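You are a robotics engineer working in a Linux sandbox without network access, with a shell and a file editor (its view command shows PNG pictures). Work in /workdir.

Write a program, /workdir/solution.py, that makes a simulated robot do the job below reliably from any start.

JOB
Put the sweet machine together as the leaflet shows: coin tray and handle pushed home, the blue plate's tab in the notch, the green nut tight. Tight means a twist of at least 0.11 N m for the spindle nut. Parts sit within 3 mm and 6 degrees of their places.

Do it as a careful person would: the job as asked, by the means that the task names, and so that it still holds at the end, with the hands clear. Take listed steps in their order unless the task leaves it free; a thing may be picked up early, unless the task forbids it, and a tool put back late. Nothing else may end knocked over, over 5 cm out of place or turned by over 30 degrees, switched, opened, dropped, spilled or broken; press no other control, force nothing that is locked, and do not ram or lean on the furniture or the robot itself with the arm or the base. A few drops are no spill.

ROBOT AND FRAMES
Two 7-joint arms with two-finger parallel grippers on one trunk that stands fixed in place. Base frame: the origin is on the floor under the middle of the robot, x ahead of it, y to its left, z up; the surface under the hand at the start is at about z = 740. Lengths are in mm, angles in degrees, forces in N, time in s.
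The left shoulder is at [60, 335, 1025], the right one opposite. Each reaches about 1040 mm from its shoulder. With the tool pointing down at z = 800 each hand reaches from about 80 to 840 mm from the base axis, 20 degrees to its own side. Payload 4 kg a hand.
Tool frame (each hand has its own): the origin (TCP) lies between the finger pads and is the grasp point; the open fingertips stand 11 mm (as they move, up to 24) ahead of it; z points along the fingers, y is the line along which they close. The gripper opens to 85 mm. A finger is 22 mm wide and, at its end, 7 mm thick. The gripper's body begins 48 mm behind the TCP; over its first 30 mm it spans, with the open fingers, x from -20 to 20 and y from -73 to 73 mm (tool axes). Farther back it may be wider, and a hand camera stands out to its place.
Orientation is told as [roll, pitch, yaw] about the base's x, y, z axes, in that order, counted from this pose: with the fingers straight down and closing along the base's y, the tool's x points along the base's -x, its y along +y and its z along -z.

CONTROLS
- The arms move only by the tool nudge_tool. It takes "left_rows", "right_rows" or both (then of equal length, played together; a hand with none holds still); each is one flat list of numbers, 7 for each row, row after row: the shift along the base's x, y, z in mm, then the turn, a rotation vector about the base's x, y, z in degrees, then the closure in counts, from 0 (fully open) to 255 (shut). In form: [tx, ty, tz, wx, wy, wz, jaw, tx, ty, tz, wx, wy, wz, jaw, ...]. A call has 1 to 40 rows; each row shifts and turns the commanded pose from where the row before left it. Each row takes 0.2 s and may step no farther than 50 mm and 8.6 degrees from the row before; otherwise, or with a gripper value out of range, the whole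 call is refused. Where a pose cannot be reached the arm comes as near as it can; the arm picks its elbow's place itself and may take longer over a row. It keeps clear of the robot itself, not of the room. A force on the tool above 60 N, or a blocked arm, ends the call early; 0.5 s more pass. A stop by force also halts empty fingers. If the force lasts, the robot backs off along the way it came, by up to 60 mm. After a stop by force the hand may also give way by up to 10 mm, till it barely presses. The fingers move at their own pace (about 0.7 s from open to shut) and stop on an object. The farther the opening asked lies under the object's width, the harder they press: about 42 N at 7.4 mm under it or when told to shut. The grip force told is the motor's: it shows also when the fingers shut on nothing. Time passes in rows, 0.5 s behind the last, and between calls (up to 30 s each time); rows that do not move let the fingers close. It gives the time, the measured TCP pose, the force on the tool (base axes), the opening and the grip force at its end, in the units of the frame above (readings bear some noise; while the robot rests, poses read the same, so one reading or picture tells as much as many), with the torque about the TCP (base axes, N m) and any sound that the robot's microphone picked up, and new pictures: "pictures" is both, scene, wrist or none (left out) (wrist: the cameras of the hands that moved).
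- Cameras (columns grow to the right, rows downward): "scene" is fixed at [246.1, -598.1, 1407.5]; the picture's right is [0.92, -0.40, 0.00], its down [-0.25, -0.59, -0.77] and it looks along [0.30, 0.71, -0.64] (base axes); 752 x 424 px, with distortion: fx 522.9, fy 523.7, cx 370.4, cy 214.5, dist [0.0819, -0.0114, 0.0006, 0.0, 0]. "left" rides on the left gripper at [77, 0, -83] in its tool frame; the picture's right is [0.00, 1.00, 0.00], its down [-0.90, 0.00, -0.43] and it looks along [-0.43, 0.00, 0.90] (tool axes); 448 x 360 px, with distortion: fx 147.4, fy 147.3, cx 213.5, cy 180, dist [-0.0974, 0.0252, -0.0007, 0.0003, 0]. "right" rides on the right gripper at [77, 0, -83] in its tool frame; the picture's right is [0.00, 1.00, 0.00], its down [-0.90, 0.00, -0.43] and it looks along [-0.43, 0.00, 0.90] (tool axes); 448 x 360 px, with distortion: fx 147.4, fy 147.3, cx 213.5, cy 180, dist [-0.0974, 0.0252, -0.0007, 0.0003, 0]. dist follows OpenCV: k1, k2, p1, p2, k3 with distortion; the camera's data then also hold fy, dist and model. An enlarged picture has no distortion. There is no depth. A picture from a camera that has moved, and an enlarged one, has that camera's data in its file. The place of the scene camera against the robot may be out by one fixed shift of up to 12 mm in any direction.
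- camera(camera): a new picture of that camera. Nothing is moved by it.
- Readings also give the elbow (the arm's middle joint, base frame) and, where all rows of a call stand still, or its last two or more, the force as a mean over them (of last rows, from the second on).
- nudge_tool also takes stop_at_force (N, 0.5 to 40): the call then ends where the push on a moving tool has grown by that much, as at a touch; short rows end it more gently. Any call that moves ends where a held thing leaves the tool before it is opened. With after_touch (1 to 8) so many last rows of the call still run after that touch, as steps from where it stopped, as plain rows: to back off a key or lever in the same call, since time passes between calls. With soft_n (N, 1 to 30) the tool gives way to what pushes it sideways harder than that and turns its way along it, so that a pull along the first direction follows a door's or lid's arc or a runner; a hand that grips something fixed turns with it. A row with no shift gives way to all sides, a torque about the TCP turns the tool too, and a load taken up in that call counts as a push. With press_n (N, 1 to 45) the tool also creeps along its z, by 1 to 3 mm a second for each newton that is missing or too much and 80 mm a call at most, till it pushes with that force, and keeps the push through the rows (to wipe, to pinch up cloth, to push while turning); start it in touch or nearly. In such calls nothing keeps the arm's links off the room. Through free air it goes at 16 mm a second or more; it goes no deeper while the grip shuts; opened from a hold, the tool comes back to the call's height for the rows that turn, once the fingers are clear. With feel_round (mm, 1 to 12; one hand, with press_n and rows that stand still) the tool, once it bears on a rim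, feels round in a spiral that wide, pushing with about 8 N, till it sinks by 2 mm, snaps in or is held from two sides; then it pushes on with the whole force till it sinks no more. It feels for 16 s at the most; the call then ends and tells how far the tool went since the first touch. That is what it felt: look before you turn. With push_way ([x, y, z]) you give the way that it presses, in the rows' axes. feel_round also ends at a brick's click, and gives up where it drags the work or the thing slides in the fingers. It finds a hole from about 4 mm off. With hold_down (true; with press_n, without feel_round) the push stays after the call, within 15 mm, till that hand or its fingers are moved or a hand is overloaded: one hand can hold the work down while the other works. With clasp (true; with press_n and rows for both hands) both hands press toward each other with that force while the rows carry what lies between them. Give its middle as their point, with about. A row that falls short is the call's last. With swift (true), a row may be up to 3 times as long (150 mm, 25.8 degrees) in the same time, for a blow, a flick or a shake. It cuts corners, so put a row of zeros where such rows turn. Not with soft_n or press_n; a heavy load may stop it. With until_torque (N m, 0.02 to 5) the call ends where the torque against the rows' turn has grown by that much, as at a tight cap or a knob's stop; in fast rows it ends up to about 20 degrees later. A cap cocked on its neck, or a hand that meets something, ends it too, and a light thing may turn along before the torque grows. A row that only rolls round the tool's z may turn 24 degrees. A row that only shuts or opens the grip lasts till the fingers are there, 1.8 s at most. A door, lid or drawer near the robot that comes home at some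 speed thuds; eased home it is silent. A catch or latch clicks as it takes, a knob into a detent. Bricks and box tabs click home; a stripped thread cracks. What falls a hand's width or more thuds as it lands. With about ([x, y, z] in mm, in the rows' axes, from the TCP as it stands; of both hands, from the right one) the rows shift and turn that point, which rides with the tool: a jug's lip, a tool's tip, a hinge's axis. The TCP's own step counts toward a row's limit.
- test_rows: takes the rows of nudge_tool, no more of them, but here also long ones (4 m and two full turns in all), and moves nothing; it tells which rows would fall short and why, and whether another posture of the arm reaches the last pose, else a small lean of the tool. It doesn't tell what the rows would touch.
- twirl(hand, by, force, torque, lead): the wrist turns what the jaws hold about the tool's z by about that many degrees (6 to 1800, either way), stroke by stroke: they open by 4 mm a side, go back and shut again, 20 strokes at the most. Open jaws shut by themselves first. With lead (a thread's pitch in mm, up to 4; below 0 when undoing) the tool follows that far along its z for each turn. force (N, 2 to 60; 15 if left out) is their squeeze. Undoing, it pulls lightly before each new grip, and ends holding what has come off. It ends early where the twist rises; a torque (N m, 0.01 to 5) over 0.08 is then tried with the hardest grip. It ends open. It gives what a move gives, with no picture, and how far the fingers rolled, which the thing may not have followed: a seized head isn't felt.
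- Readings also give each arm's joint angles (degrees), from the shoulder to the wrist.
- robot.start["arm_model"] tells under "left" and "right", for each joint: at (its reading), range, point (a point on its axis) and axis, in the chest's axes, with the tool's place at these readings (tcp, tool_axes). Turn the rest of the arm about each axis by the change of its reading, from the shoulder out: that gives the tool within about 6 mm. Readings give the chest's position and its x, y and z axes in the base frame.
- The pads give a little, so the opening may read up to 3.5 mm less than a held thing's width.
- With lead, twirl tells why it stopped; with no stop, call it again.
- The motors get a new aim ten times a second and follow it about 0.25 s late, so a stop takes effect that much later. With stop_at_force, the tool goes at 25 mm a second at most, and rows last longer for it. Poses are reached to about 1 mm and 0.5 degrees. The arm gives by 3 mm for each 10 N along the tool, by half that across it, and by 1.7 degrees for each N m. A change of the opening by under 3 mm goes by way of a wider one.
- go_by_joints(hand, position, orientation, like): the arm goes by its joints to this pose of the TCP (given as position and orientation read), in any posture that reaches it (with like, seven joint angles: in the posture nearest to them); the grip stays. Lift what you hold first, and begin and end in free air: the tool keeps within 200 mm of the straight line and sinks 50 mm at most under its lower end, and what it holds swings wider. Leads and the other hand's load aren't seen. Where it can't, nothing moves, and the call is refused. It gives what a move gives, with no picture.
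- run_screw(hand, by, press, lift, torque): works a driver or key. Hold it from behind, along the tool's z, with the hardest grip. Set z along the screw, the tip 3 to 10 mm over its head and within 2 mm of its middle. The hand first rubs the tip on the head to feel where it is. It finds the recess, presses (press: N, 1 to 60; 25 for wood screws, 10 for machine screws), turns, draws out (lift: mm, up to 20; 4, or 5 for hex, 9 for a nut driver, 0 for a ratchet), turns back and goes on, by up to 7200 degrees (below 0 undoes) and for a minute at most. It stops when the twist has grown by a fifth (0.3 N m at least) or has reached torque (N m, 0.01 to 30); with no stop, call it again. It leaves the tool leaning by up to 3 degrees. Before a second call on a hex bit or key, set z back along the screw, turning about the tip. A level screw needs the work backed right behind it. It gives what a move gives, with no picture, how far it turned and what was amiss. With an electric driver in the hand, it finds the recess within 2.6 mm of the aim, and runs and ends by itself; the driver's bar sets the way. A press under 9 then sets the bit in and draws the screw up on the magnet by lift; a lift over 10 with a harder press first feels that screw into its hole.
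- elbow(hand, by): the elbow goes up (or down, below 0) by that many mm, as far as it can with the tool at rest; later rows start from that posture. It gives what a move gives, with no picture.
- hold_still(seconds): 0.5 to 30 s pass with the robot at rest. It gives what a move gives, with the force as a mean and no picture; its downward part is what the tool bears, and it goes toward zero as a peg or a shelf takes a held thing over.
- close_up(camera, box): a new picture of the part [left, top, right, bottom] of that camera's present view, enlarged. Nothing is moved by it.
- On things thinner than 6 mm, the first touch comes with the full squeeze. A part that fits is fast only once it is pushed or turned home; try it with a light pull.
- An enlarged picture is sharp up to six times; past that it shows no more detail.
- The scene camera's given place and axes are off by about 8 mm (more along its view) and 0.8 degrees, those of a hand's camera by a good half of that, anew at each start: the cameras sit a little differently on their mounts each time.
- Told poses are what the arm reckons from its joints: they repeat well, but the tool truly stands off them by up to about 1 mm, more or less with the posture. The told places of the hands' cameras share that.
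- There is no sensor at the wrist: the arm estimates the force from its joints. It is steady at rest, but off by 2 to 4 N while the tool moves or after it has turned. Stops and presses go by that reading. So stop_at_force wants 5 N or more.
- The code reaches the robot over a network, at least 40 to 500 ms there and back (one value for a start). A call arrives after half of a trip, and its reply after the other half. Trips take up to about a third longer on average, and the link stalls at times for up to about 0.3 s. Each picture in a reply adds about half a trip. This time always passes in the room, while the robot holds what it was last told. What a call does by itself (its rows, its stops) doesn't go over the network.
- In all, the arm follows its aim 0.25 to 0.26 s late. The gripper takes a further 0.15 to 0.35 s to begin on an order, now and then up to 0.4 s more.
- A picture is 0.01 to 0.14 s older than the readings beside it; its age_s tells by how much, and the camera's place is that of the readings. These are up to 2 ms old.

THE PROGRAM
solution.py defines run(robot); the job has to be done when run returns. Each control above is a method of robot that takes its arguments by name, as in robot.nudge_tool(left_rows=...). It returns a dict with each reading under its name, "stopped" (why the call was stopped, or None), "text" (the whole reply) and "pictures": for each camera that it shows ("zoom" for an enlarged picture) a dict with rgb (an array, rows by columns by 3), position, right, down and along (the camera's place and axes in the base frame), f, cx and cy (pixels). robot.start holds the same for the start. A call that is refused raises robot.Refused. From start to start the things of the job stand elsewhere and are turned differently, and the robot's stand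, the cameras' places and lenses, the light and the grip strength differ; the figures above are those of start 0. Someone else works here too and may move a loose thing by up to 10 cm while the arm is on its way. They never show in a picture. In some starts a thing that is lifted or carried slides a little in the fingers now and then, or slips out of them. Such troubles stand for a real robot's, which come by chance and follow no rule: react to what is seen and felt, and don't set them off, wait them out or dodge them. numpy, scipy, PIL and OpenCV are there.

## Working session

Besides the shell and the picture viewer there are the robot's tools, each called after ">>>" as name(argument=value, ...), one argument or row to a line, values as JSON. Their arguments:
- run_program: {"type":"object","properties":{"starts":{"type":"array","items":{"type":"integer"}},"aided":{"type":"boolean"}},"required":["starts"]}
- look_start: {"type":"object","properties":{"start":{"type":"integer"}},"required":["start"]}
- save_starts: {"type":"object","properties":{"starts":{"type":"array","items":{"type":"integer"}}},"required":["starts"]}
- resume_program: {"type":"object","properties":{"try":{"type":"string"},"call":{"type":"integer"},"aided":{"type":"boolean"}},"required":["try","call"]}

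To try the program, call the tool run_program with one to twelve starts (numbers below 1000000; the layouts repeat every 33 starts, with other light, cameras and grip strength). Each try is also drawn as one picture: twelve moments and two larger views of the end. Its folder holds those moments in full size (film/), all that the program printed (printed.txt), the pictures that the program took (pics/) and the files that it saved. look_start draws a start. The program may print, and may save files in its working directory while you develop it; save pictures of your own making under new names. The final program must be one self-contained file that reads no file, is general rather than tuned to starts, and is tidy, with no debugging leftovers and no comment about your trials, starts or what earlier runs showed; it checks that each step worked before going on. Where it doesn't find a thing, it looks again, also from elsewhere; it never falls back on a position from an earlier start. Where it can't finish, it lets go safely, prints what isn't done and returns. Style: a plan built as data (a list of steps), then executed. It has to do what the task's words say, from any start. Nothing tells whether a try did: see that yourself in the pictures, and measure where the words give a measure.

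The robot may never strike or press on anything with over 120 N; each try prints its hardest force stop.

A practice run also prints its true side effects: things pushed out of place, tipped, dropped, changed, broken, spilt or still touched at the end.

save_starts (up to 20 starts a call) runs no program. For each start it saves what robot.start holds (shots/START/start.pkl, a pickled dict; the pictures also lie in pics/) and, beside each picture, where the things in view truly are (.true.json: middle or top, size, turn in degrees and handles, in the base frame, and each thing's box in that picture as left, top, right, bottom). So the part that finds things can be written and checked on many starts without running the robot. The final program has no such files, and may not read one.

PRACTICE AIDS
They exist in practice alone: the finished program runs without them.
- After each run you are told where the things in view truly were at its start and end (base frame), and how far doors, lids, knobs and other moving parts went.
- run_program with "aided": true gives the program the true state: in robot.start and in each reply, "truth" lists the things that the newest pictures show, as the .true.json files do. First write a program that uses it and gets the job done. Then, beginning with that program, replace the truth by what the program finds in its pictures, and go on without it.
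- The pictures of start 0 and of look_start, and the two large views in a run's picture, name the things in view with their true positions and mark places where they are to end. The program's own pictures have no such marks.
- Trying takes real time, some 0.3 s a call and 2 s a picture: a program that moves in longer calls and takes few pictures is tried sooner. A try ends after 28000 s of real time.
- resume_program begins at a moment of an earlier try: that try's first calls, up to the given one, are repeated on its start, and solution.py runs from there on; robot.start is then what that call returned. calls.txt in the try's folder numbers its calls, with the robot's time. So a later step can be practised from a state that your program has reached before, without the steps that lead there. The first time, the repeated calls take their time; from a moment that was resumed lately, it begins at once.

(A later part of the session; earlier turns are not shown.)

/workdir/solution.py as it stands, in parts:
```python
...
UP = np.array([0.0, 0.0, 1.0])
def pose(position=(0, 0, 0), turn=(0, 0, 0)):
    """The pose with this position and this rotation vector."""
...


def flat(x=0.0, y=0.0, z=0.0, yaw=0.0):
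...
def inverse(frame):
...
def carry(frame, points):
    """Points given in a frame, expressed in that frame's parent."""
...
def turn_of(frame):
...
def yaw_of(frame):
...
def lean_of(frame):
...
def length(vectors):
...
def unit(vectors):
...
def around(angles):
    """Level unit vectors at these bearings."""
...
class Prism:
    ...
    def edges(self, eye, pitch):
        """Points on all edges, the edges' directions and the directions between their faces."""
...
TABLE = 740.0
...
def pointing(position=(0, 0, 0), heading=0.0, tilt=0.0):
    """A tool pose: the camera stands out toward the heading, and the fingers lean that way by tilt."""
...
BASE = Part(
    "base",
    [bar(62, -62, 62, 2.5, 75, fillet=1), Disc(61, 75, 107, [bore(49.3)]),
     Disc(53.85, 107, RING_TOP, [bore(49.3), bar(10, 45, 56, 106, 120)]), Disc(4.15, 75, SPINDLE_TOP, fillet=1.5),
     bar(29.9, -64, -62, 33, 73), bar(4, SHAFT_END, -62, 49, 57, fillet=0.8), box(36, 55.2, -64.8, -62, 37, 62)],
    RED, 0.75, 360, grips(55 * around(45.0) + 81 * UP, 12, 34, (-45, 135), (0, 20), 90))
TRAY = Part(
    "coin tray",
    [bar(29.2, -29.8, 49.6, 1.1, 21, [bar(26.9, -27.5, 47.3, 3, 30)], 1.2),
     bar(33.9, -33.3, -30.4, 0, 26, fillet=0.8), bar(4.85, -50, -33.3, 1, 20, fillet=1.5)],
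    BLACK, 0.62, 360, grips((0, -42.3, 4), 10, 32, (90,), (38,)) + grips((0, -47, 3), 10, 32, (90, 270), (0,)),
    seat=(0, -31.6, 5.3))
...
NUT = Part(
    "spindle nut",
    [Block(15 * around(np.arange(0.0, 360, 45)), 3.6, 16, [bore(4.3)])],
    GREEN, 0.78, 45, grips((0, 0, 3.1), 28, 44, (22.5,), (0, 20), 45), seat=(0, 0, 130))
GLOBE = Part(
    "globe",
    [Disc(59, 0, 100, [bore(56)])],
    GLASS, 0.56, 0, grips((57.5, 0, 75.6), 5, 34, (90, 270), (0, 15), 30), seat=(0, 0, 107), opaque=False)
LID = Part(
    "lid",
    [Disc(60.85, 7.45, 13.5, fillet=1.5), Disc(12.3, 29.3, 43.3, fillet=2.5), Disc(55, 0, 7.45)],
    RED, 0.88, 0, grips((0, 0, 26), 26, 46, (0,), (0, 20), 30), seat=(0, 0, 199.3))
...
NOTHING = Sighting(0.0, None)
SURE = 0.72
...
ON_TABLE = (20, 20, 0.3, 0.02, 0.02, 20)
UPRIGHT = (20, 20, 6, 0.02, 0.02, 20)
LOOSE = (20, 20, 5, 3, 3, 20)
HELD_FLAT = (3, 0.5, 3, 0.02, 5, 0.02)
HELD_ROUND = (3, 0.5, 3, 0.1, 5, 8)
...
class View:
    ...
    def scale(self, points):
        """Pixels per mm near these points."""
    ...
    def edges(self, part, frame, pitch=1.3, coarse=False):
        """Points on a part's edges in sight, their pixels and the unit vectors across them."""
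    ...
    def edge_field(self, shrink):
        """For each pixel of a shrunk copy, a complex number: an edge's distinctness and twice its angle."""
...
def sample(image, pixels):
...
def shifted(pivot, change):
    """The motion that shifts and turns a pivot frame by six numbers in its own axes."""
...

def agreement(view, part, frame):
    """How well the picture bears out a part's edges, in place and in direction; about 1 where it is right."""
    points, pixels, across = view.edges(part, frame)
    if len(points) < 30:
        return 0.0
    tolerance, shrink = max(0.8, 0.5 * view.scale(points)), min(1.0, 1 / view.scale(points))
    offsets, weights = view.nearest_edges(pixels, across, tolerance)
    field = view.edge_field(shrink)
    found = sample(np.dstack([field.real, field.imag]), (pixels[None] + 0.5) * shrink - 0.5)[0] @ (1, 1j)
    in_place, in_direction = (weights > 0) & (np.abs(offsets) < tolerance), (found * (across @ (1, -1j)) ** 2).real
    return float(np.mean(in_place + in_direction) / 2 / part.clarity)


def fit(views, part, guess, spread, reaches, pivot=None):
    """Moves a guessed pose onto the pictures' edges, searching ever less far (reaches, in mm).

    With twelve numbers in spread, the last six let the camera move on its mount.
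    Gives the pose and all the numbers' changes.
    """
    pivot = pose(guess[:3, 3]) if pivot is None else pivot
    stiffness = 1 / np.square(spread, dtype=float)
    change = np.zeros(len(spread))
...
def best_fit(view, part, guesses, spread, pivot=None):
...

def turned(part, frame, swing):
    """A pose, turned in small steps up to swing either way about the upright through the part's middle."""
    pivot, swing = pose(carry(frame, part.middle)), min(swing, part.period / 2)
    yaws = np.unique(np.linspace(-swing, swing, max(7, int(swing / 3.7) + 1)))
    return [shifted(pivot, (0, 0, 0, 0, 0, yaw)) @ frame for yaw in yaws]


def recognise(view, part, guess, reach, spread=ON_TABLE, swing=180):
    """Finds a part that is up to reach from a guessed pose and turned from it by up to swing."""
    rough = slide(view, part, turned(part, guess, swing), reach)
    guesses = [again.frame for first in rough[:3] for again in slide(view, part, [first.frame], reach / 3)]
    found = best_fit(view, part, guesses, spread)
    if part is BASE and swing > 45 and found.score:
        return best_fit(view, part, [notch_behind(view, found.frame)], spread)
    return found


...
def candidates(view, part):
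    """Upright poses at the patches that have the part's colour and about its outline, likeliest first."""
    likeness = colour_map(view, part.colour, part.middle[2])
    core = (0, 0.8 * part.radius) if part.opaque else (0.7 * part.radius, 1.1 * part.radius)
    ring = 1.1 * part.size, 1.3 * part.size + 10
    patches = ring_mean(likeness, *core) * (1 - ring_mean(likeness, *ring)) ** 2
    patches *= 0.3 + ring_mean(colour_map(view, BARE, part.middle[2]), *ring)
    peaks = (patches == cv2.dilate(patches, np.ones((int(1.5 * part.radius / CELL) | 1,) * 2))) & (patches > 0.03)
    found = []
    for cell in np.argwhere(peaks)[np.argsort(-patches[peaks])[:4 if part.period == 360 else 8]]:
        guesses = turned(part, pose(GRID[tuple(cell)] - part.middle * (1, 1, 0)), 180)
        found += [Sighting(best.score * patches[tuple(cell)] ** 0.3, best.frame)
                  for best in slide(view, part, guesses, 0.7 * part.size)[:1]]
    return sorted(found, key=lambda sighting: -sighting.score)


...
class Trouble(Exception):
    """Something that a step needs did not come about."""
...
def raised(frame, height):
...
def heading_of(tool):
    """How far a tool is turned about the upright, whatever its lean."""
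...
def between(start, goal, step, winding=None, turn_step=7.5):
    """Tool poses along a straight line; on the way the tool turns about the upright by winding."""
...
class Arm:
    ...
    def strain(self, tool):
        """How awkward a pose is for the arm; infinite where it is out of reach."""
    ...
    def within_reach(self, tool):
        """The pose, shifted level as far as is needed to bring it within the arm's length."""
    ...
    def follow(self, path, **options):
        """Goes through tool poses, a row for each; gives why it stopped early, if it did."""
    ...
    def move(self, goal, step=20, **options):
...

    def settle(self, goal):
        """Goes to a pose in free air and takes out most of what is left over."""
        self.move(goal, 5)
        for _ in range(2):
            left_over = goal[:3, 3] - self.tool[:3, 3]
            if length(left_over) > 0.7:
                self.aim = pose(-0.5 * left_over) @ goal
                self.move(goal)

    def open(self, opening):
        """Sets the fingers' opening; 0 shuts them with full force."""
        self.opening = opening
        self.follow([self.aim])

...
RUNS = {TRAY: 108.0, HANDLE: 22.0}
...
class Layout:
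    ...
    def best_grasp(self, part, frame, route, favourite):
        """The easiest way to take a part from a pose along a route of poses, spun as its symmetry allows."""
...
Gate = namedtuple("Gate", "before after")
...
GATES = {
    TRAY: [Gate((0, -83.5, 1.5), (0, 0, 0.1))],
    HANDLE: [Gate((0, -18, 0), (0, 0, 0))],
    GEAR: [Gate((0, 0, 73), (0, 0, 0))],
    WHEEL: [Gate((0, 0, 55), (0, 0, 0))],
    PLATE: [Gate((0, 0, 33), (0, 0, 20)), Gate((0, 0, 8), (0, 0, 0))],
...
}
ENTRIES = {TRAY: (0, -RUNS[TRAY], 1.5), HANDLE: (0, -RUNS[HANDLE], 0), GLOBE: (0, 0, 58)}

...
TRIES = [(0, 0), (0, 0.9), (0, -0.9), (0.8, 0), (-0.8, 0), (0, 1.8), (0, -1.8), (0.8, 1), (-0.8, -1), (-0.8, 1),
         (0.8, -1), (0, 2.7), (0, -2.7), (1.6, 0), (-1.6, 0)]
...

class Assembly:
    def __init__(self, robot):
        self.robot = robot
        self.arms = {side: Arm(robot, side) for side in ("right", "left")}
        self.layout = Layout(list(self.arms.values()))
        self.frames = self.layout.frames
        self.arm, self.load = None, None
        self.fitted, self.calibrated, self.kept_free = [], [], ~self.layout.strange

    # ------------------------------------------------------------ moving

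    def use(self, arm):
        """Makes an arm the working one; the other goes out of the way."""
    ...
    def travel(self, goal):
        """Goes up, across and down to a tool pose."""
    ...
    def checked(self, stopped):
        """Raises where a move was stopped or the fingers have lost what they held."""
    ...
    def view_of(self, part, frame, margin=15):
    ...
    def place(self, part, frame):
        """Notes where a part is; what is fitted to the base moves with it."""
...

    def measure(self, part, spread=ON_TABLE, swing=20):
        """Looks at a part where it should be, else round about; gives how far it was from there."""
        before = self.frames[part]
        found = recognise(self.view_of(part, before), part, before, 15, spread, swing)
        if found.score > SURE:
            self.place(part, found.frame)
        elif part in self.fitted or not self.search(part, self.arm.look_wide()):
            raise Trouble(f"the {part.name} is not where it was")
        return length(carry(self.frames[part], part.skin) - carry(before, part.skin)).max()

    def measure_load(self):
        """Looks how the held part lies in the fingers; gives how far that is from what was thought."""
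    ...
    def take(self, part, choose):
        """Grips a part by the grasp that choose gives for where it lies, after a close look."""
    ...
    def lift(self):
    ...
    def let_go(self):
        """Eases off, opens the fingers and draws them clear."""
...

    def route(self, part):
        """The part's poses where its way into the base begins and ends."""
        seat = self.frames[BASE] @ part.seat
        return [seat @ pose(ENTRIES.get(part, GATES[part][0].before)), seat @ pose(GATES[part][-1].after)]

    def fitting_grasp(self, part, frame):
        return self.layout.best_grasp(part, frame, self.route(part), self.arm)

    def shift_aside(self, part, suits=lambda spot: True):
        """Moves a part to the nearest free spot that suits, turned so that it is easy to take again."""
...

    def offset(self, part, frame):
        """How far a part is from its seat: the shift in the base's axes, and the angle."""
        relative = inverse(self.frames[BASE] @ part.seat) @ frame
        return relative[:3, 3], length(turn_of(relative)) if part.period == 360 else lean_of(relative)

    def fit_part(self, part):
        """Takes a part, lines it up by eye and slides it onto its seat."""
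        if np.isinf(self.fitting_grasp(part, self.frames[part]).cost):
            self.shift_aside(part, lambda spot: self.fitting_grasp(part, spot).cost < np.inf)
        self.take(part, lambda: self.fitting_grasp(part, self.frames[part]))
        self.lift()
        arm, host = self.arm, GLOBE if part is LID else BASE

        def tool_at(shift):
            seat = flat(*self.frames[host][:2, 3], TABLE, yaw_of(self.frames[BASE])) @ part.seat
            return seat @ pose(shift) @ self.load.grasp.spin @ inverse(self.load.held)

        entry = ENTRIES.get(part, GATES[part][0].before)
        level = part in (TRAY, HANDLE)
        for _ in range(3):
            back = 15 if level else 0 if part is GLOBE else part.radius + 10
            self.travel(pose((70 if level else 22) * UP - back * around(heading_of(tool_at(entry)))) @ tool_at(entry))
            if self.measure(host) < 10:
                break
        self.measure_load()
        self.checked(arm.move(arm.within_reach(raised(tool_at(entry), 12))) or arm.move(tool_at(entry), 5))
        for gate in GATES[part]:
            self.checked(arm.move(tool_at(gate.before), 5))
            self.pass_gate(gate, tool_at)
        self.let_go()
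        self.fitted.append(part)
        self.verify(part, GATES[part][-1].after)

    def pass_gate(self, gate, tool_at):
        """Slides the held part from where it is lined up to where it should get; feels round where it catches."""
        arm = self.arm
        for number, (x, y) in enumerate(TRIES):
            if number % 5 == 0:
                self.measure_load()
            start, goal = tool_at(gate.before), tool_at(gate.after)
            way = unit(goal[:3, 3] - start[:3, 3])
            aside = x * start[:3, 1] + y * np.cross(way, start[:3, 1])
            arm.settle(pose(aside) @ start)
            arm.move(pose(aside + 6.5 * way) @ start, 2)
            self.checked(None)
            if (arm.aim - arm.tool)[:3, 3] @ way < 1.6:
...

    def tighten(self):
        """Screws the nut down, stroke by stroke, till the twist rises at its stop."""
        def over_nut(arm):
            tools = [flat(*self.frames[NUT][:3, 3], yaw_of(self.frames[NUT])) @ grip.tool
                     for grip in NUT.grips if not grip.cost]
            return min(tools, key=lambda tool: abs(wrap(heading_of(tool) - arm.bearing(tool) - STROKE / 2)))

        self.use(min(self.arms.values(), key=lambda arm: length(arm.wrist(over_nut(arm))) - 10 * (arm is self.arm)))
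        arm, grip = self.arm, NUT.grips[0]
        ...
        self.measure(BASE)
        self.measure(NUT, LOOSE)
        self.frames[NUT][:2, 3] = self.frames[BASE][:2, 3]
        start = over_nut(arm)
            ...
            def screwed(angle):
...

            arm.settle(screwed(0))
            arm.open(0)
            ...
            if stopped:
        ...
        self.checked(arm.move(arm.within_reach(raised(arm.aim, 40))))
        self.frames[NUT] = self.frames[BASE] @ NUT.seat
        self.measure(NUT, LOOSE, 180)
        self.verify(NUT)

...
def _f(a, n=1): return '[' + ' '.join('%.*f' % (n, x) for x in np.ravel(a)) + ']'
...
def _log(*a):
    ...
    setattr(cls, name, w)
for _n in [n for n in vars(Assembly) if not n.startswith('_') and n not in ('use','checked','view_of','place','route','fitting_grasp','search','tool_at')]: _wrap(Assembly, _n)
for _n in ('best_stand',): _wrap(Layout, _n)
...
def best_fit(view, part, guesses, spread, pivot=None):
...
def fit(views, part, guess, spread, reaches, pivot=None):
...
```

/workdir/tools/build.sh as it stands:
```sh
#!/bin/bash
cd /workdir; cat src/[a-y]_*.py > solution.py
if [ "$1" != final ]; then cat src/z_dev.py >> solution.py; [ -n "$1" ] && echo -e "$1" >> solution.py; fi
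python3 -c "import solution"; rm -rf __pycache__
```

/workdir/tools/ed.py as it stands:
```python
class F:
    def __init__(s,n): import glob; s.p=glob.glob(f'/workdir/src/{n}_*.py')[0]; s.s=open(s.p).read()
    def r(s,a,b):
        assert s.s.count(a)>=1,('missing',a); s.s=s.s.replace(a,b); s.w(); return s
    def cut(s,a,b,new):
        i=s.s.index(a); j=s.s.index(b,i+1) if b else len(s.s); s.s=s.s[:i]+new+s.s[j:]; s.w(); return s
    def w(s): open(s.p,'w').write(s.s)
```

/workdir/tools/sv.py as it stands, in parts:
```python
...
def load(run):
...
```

View /workdir/tmp/a.png

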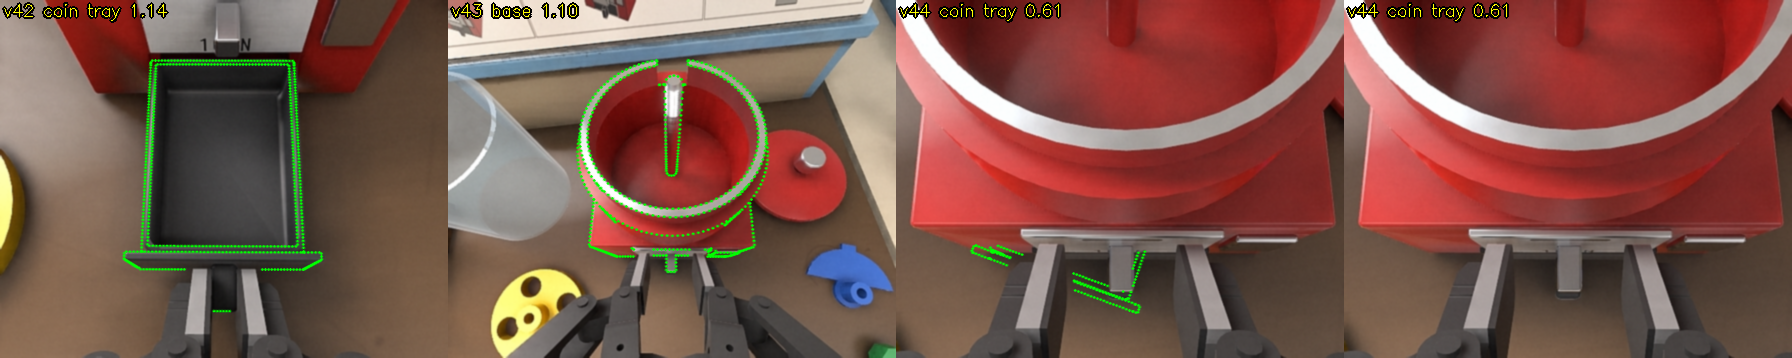

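```bash
cd /workdir/tools && cat > /tmp/e.py <<'EOF'
from ed import F
F('c').r('''LOOSE = (20, 20, 5, 3, 3, 20)
''','''ON_SPINDLE = (0.15, 0.15, 5, 2, 2, 20)
IN_FRONT = (0.5, 5, 0.1, 1, 0.1, 0.5)
''')
F('d').cut('    def settle(self, goal):','    def open(self','''    def settle(self, goal, way):
        """Comes up to a pose in free air along a way, and again with less left over to the side."""
        for _ in range(3):
            self.follow(between(self.aim, pose(-4 * way) @ goal, 5) + [pose(-back * way) @ goal for back in (4, 2, 0, 0)])
            left_over = goal[:3, 3] - self.tool[:3, 3]
            self.aim = pose(-left_over) @ goal
            if length(np.cross(left_over, way)) < 0.5:
                break

''')
f=F('f')
f.r("Gate((0, -83.5, 1.5), (0, 0, 0.1))","Gate((0, -83.5, 1.2), (0, 0, 0.1))").r("-RUNS[TRAY], 1.5)","-RUNS[TRAY], 1.2)")
f.r('''    def measure(self, part, spread=ON_TABLE, swing=20):''','''    def measure(self, part, swing=20):''')
f.r("found = recognise(self.view_of(part, before), part, before, 15, spread, swing)","found = recognise(self.view_of(part, before), part, before, 15, swing=swing)")
f.cut('    def offset(self','    def tighten(self','''    def fit_part(self, part):
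        """Takes a part, lines it up by eye and slides it onto its seat."""
        if part not in self.fitted and np.isinf(self.fitting_grasp(part, self.frames[part]).cost):
            self.shift_aside(part, lambda spot: self.fitting_grasp(part, spot).cost < np.inf)
        self.take(part, lambda: self.fitting_grasp(part, self.frames[part]))
        if part in self.fitted:
            self.fitted.remove(part)
            del self.frames[part]
        else:
            self.lift()
            self.bring()
        if not all(self.pass_gate(gate) for gate in GATES[part]):
            self.arm.move(self.tool_at(entry_of(part)), 5)
            raise Trouble(f"the {part.name} does not go in")
        self.fitted.append(part)
        self.let_go()
        self.verify(part, GATES[part][-1].after)

    def tool_at(self, shift):
        """The tool's pose that has the held part at a shift from its seat."""
        return self.seat(self.load.part) @ pose(shift) @ self.load.grasp.spin @ inverse(self.load.held)

    def bring(self):
        """Carries the held part to where its way in begins, with a look at it and at what it goes onto."""
        arm, part = self.arm, self.load.part
        up, back = (70, 15) if part in RUNS else (22, 0 if part is GLOBE else part.radius + 10)
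        for _ in range(3):
            entry = self.tool_at(entry_of(part))
            self.travel(pose(up * UP - back * around(heading_of(entry))) @ entry)
            if self.measure(host_of(part)) < 10:
                break
        self.measure_load()
        entry = self.tool_at(entry_of(part))
        self.checked(arm.move(arm.within_reach(raised(entry, 12))) or arm.move(entry, 5))

    def pass_gate(self, gate):
        """Slides the held part through a gate, trying a little to the side where it catches; tells if it went."""
        arm = self.arm
        self.checked(arm.move(self.tool_at(gate.before), 5))
        for number, (x, y) in enumerate(TRIES):
            if number % 5 == 0:
                self.measure_load()
            start, goal = self.tool_at(gate.before), self.tool_at(gate.after)
            way = unit(goal[:3, 3] - start[:3, 3])
            aside = x * start[:3, 1] + y * np.cross(way, start[:3, 1])
            arm.settle(pose(aside) @ start, way)
            arm.move(pose(aside + 6.5 * way) @ start, 2)
            self.checked(None)
            if (arm.aim - arm.tool)[:3, 3] @ way < 1.6:
                arm.move(pose(aside + 1.5 * way) @ goal, 4, stop_at_force=12)
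                self.checked(None)
                if (goal - arm.tool)[:3, 3] @ way < 2.2:
                    return True
            self.checked(arm.move(pose(aside) @ start, 4))
        return False

    def seating(self, part, expected=None):
        """Looks for a part on its way into the base, first in the pose expected; tells if it is there."""
        seat, way = self.seat(part), np.array(GATES[part][0].before, float)
        spread = IN_FRONT if part in RUNS else ON_SPINDLE
        found = NOTHING
        if expected is not None:
            found = best_fit(self.view_of(part, expected), part, [expected], spread, expected)
        if found.score < 0.85:
            view = self.view_of(part, seat @ pose(way / 2), 10 + length(way) / 3)
            guesses = [guess for share in np.linspace(0, 1, int(length(way) / 3) + 2)
                       for guess in turned(part, seat @ pose(share * way), 0 if part in RUNS else 180, (0, 0, 0))]
            found = max([found] + [best_fit(view, part, [guess], spread, guess) for guess in likeliest(view, part, guesses)],
                        key=lambda sighting: sighting.score)
        if found.score > SURE:
            self.place(part, found.frame)
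        return found.score > SURE

    def face(self, part):
        """Brings a camera to where it sees a part's seat, and measures the base from there."""
        if part in RUNS:
            tool = self.frames[BASE] @ pointing((0, -170, 105), 90, 30)
            self.use(min(self.arms.values(), key=lambda arm: arm.strain(arm.within_reach(tool)) + 2 * (arm is not self.arm)))
            self.travel(tool)
        if part not in (GLOBE, LID):
            self.measure(BASE)

    def verify(self, part, wanted=(0, 0, 0)):
        """Raises unless a part is seen at the shift wanted from its seat."""
        self.face(part)
        seat = self.seat(part)
        yaw = 0 if part in RUNS else yaw_of(inverse(seat) @ self.frames[part])
        if not self.seating(part, seat @ flat(*wanted, yaw)):
            return print(f"the {part.name} is not to be seen in its place")
        relative = inverse(seat @ pose(wanted)) @ self.frames[part]
        shift, angle = length(relative[:3, 3]), length(turn_of(relative)) if part.period == 360 else lean_of(relative)
        _log('VERIFY', part.name, _f(relative[:3, 3]), _f(turn_of(relative)))
        if shift > 2.7 or angle > 5.5:
            print(f"the {part.name} sits {shift:.1f} mm and {angle:.0f} degrees off")

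''')
f.cut('    def route(self','    def fitting_grasp','''    def seat(self, part):
        return flat(*self.frames[host_of(part)][:2, 3], TABLE, yaw_of(self.frames[BASE])) @ part.seat

''')
f.r('''        return self.layout.best_grasp(part, frame, self.route(part), self.arm)''','''        route = [self.seat(part) @ pose(shift) for shift in (entry_of(part), GATES[part][-1].after)]
        return self.layout.best_grasp(part, frame, route, self.arm)''')
f.r('''

class Assembly:''','''

def entry_of(part):
    return ENTRIES.get(part, GATES[part][0].before)


def host_of(part):
    return GLOBE if part is LID else BASE


class Assembly:''')
f.r('''        self.measure(NUT, LOOSE)
        self.frames[NUT][:2, 3]''','''        self.seating(NUT, self.frames[NUT])
        self.frames[NUT][:2, 3]''')
f.r("arm.settle(screwed(0))","arm.settle(screwed(0), -UP)")
f.r('''        self.frames[NUT] = self.frames[BASE] @ NUT.seat
        self.measure(NUT, LOOSE, 180)
''','')
c=F('c')
c.cut('def turned(','def recognise','''def likeliest(view, part, guesses):
    """The few guessed poses whose edges match best where they are."""
    shrink = min(1.0, 0.8 / view.scale(guesses[0][:3, 3]))
    field = view.edge_field(shrink)

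    def match(guess):
        _, pixels, across = view.edges(part, guess, part.size / 15)
        return np.sum(alignment(field, pixels * shrink, across)) / (len(pixels) + 20) if len(pixels) else 0

    return sorted(guesses, key=match)[-4:]


def turned(part, frame, swing, about):
    """A pose, turned in small steps up to swing either way about the upright through a point of the part."""
    pivot, swing = pose(carry(frame, about)), min(swing, part.period / 2)
    yaws = np.unique(np.linspace(-swing, swing, max(7, int(swing / 3.7) + 1)))
    return [shifted(pivot, (0, 0, 0, 0, 0, yaw)) @ frame for yaw in yaws]


''')
c.r("turned(part, guess, swing), reach)","turned(part, guess, swing, part.middle), reach)").r("part.middle * (1, 1, 0)), 180)","part.middle * (1, 1, 0)), 180, part.middle)")
c.cut('    field = view.edge_field(shrink)\n    found = sample','def fit(','''    in_place = (weights > 0) & (np.abs(offsets) < tolerance)
    in_direction = alignment(view.edge_field(shrink), (pixels + 0.5) * shrink - 0.5, across)
    return float(np.mean(in_place + in_direction) / 2 / part.clarity)


''')
c.r("alignment(field, pixels * shrink, across)","alignment(field, (pixels + 0.5) * shrink - 0.5, across)")
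c.r('''def agreement(view''','''def alignment(field, pixels, across):
    """For each pixel, from -1 to 1, how nearly an edge field runs as expected there."""
    found = sample(np.dstack([field.real, field.imag]), pixels[None])[0] @ (1, 1j)
    return (found * (across @ (1, -1j)) ** 2).real


def agreement(view''')
F('z').r("'search','tool_at')","'search','tool_at','seat')")
EOF
PYTHONPATH=. python3 /tmp/e.py && ./build.sh && python3 -m pyflakes ../solution.py 2>&1 | head
```

```text
python3.13: No module named pyflakes
```

>>> run_program(
  starts=[7,9],
  aided=true,
)

```text
start 7: the program ran to its end; ended at 573 s after 338 calls; force stops 0; side effects: none; picture: runs/026_start7/film.png
truly, at the start (base frame, mm): sweet machine base middle [675.0, -70.0, 813.0], turned -90.0 degrees; coin tray middle [460.0, -16.0, 753.0], turned -171.0 degrees; wing handle middle [572.0, -177.0, 748.0], turned -87.0 degrees; drive gear middle [407.0, 112.0, 749.0], turned -3.0 degrees; pocket wheel middle [520.0, 109.0, 751.0], turned -95.0 degrees; cover plate middle [554.0, -274.0, 747.0], turned 75.0 degrees; sweet machine globe middle [700.0, 101.0, 790.0], turned 27.0 degrees; sweet machine lid middle [693.0, -247.0, 761.0], turned -92.0 degrees; spindle nut middle [503.0, -142.0, 748.0], turned -74.0 degrees; square post middle [590.0, 230.0, 841.0], turned -90.0 degrees; small soy sauce bottle middle [635.0, -410.0, 801.0], turned 3.0 degrees; bottle cap middle [532.0, -430.0, 749.0], turned 90.0 degrees; brass thumb nut middle [485.0, 200.0, 748.0], turned 90.0 degrees; square post middle [670.0, 230.0, 841.0], turned -90.0 degrees; brass thumb nut middle [450.0, 260.0, 748.0], turned 90.0 degrees; small fish sauce bottle middle [710.0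, -410.0, 801.0], turned 10.0 degrees
truly, at the end (base frame, mm): sweet machine base middle [676.0, -70.0, 813.0], turned -90.0 degrees; coin tray middle [653.0, -70.0, 758.0], turned -90.0 degrees; wing handle middle [605.0, -70.0, 792.0], turned -90.0 degrees; drive gear middle [684.0, -70.0, 824.0], turned -5.0 degrees; pocket wheel middle [685.0, -70.0, 844.0], turned -91.0 degrees; cover plate middle [703.0, -70.0, 862.0], turned -90.0 degrees; sweet machine globe middle [684.0, -70.0, 897.0], turned 27.0 degrees; sweet machine lid middle [684.0, -69.0, 960.0], turned -65.0 degrees; spindle nut middle [685.0, -70.0, 878.0], turned -78.0 degrees; hook bar middle [422.0, 500.0, 753.0], turned -90.0 degrees; peg hook middle [517.0, 401.0, 769.0], turned -90.0 degrees; peg hook middle [517.0, 467.0, 769.0], turned -90.0 degrees; peg hook middle [517.0, 533.0, 769.0], turned -90.0 degrees; bottle cap middle [532.0, -430.0, 749.0], turned 90.0 degrees; brass thumb nut middle [450.0, 260.0, 748.0], turned 90.0 degrees; bottle cap middle [544.0, -490.0, 749.0], turned 90.0 degrees
the globe sits 2.8 mm and 1 degrees off
The sweet machine is put together.
t 573.1 real 446 views 88

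start 9: the program ran to its end; ended at 605 s after 362 calls; force stops 0; side effects: none; picture: runs/026_start9/film.png
truly, at the start (base frame, mm): sweet machine base middle [621.0, 95.0, 813.0], turned -94.0 degrees; coin tray middle [478.0, 26.0, 753.0], turned -23.0 degrees; wing handle middle [468.0, 127.0, 748.0], turned 56.0 degrees; drive gear middle [344.0, 298.0, 749.0], turned 46.0 degrees; pocket wheel middle [493.0, 251.0, 751.0], turned -55.0 degrees; cover plate middle [496.0, -97.0, 747.0], turned 92.0 degrees; sweet machine globe middle [665.0, 243.0, 790.0], turned 88.0 degrees; sweet machine lid middle [648.0, -80.0, 761.0], turned -139.0 degrees; spindle nut middle [377.0, 51.0, 748.0], turned 79.0 degrees; square post middle [540.0, 380.0, 841.0], turned -90.0 degrees; square post middle [620.0, 380.0, 841.0], turned -90.0 degrees; brass thumb nut middle [435.0, 350.0, 748.0], turned 90.0 degrees; brass thumb nut middle [400.0, 410.0, 748.0], turned 90.0 degrees; post block middle [580.0, 380.0, 754.0], turned -90.0 degrees; peg hook middle [467.0, 551.0, 769.0], turned -90.0 degrees; small soy sauce bottle middle [585.0, -260.0, 801.0], turned 3.0 degrees
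truly, at the end (base frame, mm): sweet machine base middle [621.0, 95.0, 813.0], turned -94.0 degrees; coin tray middle [598.0, 97.0, 758.0], turned -94.0 degrees; wing handle middle [550.0, 101.0, 792.0], turned -94.0 degrees; drive gear middle [629.0, 94.0, 824.0], turned 35.0 degrees; pocket wheel middle [630.0, 94.0, 844.0], turned -95.0 degrees; cover plate middle [648.0, 93.0, 862.0], turned -97.0 degrees; sweet machine globe middle [629.0, 94.0, 897.0], turned 83.0 degrees; sweet machine lid middle [630.0, 94.0, 960.0], turned -143.0 degrees; spindle nut middle [630.0, 94.0, 878.0], turned 86.0 degrees; square post middle [540.0, 380.0, 841.0], turned -90.0 degrees; brass thumb nut middle [400.0, 410.0, 748.0], turned 90.0 degrees; brass thumb nut middle [435.0, 350.0, 748.0], turned 90.0 degrees; bottle cap middle [482.0, -400.0, 749.0], turned 90.0 degrees; peg hook middle [467.0, 551.0, 769.0], turned -90.0 degrees; bottle cap middle [494.0, -460.0, 749.0], turned 90.0 degrees; bottle cap middle [494.0, -340.0, 749.0], turned 90.0 degrees
The sweet machine is put together.
t 605.1 real 469 views 94
```

```bash
cd /workdir && for r in 026_start7 026_start9; do echo == $r; grep -E "VERIFY|HELD|> fit_part|> tighten|until_torque|TROUBLE|TEST|sound" runs/$r/trace.txt | cut -c1-7,13- | sed -E 's/ +/ /g; s/ q \[[^]]*\]//' | cut -c1-190; done
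```

```text
== 026_start7
 95.1 76 > fit_part coin tray
 116.2 87 HELD coin tray [-0.63 -0.20 0.26] [0.0 -0.4 -0.0]
 122.4 91 HELD coin tray [-0.56 0.18 -0.08] [0.0 -0.3 -0.0]
 141.4 103 VERIFY coin tray [0.1 -0.2 -0.0] [0.1 -0.0 0.1]
 141.4 103 > fit_part wing handle
 155.8 114 HELD wing handle [-1.38 -0.07 1.95] [0.0 -1.1 -0.0]
 160.9 118 HELD wing handle [-1.54 -0.18 2.64] [0.0 -1.5 -0.0]
 180.3 133 VERIFY wing handle [-0.5 -0.7 0.0] [0.0 -0.0 0.0]
 180.3 133 > fit_part drive gear
 206.7 146 HELD drive gear [0.37 -0.66 -0.50] [0.0 -0.0 0.2]
 211.9 150 HELD drive gear [0.21 -0.66 -0.30] [0.0 0.1 0.3]
 225.4 158 VERIFY drive gear [-0.2 -0.3 -1.2] [0.2 -1.7 90.4]
 225.4 158 > fit_part pocket wheel
 243.7 169 HELD pocket wheel [-0.85 -0.56 -0.98] [0.0 0.1 0.1]
 248.9 173 HELD pocket wheel [-1.16 -0.72 -0.85] [0.0 -0.1 0.1]
 262.0 182 VERIFY pocket wheel [-0.1 0.2 -1.3] [-0.2 0.0 89.4]
 262.0 182 > fit_part cover plate
 281.4 193 HELD cover plate [-2.71 -0.63 0.69] [0.0 -0.7 -3.1]
 286.4 197 HELD cover plate [-2.71 -0.69 1.06] [0.0 0.5 -2.8]
 294.5 203 HELD cover plate [-2.35 -0.63 1.23] [0.1 0.9 -2.8]
 302.3 210 VERIFY cover plate [-0.0 -0.0 -0.2] [-1.9 -1.0 0.9]
 302.3 210 > fit_part spindle nut
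 319.8 221 HELD spindle nut [-3.05 -1.18 -5.75] [-0.0 -1.2 0.0]
 325.2 225 HELD spindle nut [-1.84 -1.24 -6.25] [-0.0 -1.0 -0.1]
 338.0 234 VERIFY spindle nut [0.0 -0.0 0.4] [0.2 0.3 89.5]
 338.0 234 > tighten
 359.3 243 . n r 19 [0.1 0.2 -2.5] {'until_torque': 0.35} -> [685.0 -70.7 903.9] [0.1 0.1 67.5] e [-0.2 -1.3 2.2] F [-0 -2 4] Tz -0.21 g 27.6 
 375.9 248 . n r 19 [0.1 0.2 0.2] {'until_torque': 0.35} -> [684.9 -70.6 901.7] [-0.3 0.2 67.4] e [-0.3 -1.2 -0.6] F [-3 -3 -1] Tz 0.21 g 27.6 
 391.4 253 . n r 19 [-0.2 -0.0 -0.0] {'until_torque': 0.35} -> [685.0 -70.5 901.4] [-0.2 0.2 67.4] e [-0.2 -1.1 0.0] F [-3 -4 1] Tz -0.09 g 27.6 
 409.7 260 . n r 19 [-0.4 0.1 -1.0] {'until_torque': 0.35} -> [684.9 -70.4 900.5] [-0.2 0.1 66.9] e [-0.3 -1.0 0.1] F [-1 -3 1] Tz -0.04 g 27.6 
 424.6 265 . n r 19 [0.2 0.2 0.1] {'until_torque': 0.35} -> [685.1 -70.8 899.2] [0.3 0.1 67.1] e [-0.1 -1.4 -0.3] F [-2 -5 0] Tz -0.1 g 27.6 
 442.2 271 . n r 19 [0.4 -0.0 -0.3] {'until_torque': 0.35} -> [684.8 -71.2 898.9] [0.3 0.1 67.3] e [-0.4 -1.8 0.3] F [-1 -1 3] Tz -0.32 g 27.6 
 458.7 276 . n r 19 [0.1 -0.0 0.4] {'until_torque': 0.35} -> [685.1 -71.0 896.9] [0.3 0.2 67.0] e [-0.1 -1.6 -0.7] F [-1 -4 -1] Tz -0.11 g 27.6 
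 477.8 281 . n r 40 [0.3 -0.0 0.3] {'until_torque': 0.35} -> [685.1 -70.9 896.4] [0.2 0.1 127.4] e [-0.1 -1.5 -0.5] F [0 -0 1] Tz -0.23 g 27.6 
 485.3 282 . n r 24 [0.0 0.0 -0.2] {'until_torque': 0.35} -> [684.9 -71.0 896.3] [0.2 0.2 79.1] e [-0.3 -1.6 -0.4] F [-1 -2 1] Tz 0.16 g 27.6 row 21 (right hand): the torque grew by the amou
 487.9 286 VERIFY spindle nut [-0.0 -0.0 0.4] [0.0 -0.2 101.7]
 487.9 286 > fit_part globe
 508.7 297 HELD globe [-2.58 -0.02 0.42] [-0.6 0.1 1.7]
 517.9 301 HELD globe [-3.01 0.46 1.11] [-0.7 0.2 2.0]
 529.6 310 VERIFY globe [0.0 -0.0 -2.8] [0.1 0.7 -0.0]
 529.6 310 > fit_part lid
 550.8 321 HELD lid [0.70 -1.62 0.87] [0.8 0.9 -2.1]
 555.5 325 HELD lid [0.87 -1.62 0.61] [0.8 0.7 -2.2]
 565.4 332 VERIFY lid [-0.0 -0.0 -1.4] [0.1 1.1 120.1]
== 026_start9
 128.6 92 HELD wing handle [-0.14 0.55 0.29] [-0.0 -0.7 0.0]
 135.7 97 > fit_part coin tray
 153.3 108 HELD coin tray [1.68 -0.01 0.12] [0.0 -0.4 -0.0]
 159.7 112 HELD coin tray [1.11 0.43 -0.22] [0.0 -0.3 -0.0]
 179.0 124 VERIFY coin tray [-0.5 0.0 -0.0] [0.3 -0.0 0.1]
 179.0 124 > fit_part wing handle
 194.1 135 HELD wing handle [-1.07 0.20 0.96] [0.0 -1.6 0.0]
 200.7 139 HELD wing handle [-0.72 0.27 1.10] [-0.0 -1.7 0.0]
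 214.8 150 VERIFY wing handle [-0.1 -0.5 -0.0] [0.1 0.0 -0.1]
 214.8 150 > fit_part drive gear
 240.0 163 HELD drive gear [-0.50 -1.07 -0.98] [0.2 -0.5 2.9]
 249.7 167 HELD drive gear [-0.34 -1.05 -1.12] [0.1 -0.1 7.1]
 265.8 177 VERIFY drive gear [0.0 -0.4 -0.1] [0.9 -0.6 89.3]
 265.8 177 > fit_part pocket wheel
 282.9 188 HELD pocket wheel [0.73 -0.89 -0.72] [-0.0 -0.2 -0.3]
 288.1 192 HELD pocket wheel [0.53 -0.95 -1.19] [-0.1 -0.2 -0.3]
 301.5 201 VERIFY pocket wheel [-0.1 0.2 0.1] [-0.1 0.2 89.9]
 301.5 201 > fit_part cover plate
 320.6 212 HELD cover plate [0.23 -0.11 2.15] [-0.0 0.2 0.2]
 325.7 216 HELD cover plate [1.12 0.15 2.14] [0.0 0.4 4.9]
 333.9 222 HELD cover plate [0.89 -0.01 1.86] [-0.0 0.7 4.8]
 346.4 232 VERIFY cover plate [0.0 -0.2 0.1] [-2.5 1.1 -0.7]
 346.4 232 > fit_part spindle nut
 363.4 243 HELD spindle nut [-0.36 -0.22 0.18] [0.0 -0.6 -0.3]
 368.4 247 HELD spindle nut [-0.42 -0.56 0.03] [0.0 -0.7 -0.3]
 377.6 255 VERIFY spindle nut [-0.1 -0.0 0.4] [-0.6 -1.1 90.2]
 377.6 255 > tighten
 394.8 263 . n l 19 [-0.2 -0.2 -1.7] {'until_torque': 0.35} -> [629.8 93.4 904.2] [0.0 -0.3 17.8] e [-0.4 0.1 1.8] F [-2 -3 3] Tz -0.33 g 27.6 
 411.3 269 . n l 19 [0.1 0.4 -1.0] {'until_torque': 0.35} -> [630.5 93.6 903.5] [0.1 -0.3 17.8] e [0.3 0.3 0.6] F [-2 -0 2] Tz -0.15 g 27.6 
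 425.5 274 . n l 19 [-0.2 -0.3 0.2] {'until_torque': 0.35} -> [630.0 93.4 900.9] [0.0 -0.2 18.0] e [-0.2 0.1 -1.1] F [0 -0 -1] Tz -0.07 g 27.6 
 440.6 279 . n l 19 [-0.1 -0.1 0.1] {'until_torque': 0.35} -> [630.1 93.5 900.4] [0.2 -0.3 18.2] e [-0.1 0.2 -0.7] F [1 -0 -2] Tz 0.25 g 27.6 
 454.5 284 . n l 19 [0.0 0.4 -0.8] {'until_torque': 0.35} -> [630.6 93.6 900.1] [0.1 -0.2 17.9] e [0.4 0.3 -0.0] F [-3 1 2] Tz 0.05 g 27.6 
 468.6 289 . n l 19 [0.1 -0.1 0.6] {'until_torque': 0.35} -> [629.7 93.3 898.0] [0.0 -0.2 18.2] e [-0.5 -0.0 -1.2] F [-1 -0 0] Tz -0.01 g 27.6 
 483.8 294 . n l 19 [0.0 -0.5 0.2] {'until_torque': 0.35} -> [629.8 93.1 897.5] [-0.1 -0.2 18.2] e [-0.4 -0.2 -0.8] F [-4 -2 -2] Tz 0.13 g 27.6 
 505.3 301 . n l 40 [-0.9 0.1 -0.6] {'until_torque': 0.35} -> [629.8 93.9 897.5] [-0.1 -0.2 78.5] e [-0.4 0.6 -0.0] F [0 3 -1] Tz 0.02 g 27.6 
 511.5 302 . n l 24 [0.0 0.0 -0.2] {'until_torque': 0.35} -> [630.3 93.5 897.3] [-0.2 -0.1 18.7] e [0.1 0.2 -0.0] F [-0 2 -2] Tz 0.08 g 27.6 
 522.4 307 . n l 40 [0.2 0.2 -0.4] {'until_torque': 0.35} -> [630.1 93.5 897.7] [0.1 -0.1 -73.2] e [-0.1 0.2 0.4] F [0 1 0] Tz 0.01 g 28.0 row 4 (left hand): the torque grew by the amount as
 525.1 311 VERIFY spindle nut [0.0 -0.1 0.1] [0.8 -0.8 90.5]
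 525.1 311 > fit_part globe
 545.9 322 HELD globe [-0.61 -0.35 -0.04] [-0.0 0.4 -0.5]
 552.8 326 HELD globe [0.04 -0.01 -0.79] [-0.1 0.5 0.1]
 563.1 333 VERIFY globe [-0.0 -0.0 -2.1] [-0.4 -0.4 90.5]
 563.1 333 > fit_part lid
 581.8 344 HELD lid [-0.67 -0.29 0.59] [0.1 0.4 -0.2]
 586.7 348 HELD lid [-0.62 -0.13 0.73] [0.1 0.3 -0.2]
 597.5 356 VERIFY lid [-0.4 0.0 -0.3] [0.2 0.2 90.2]
```

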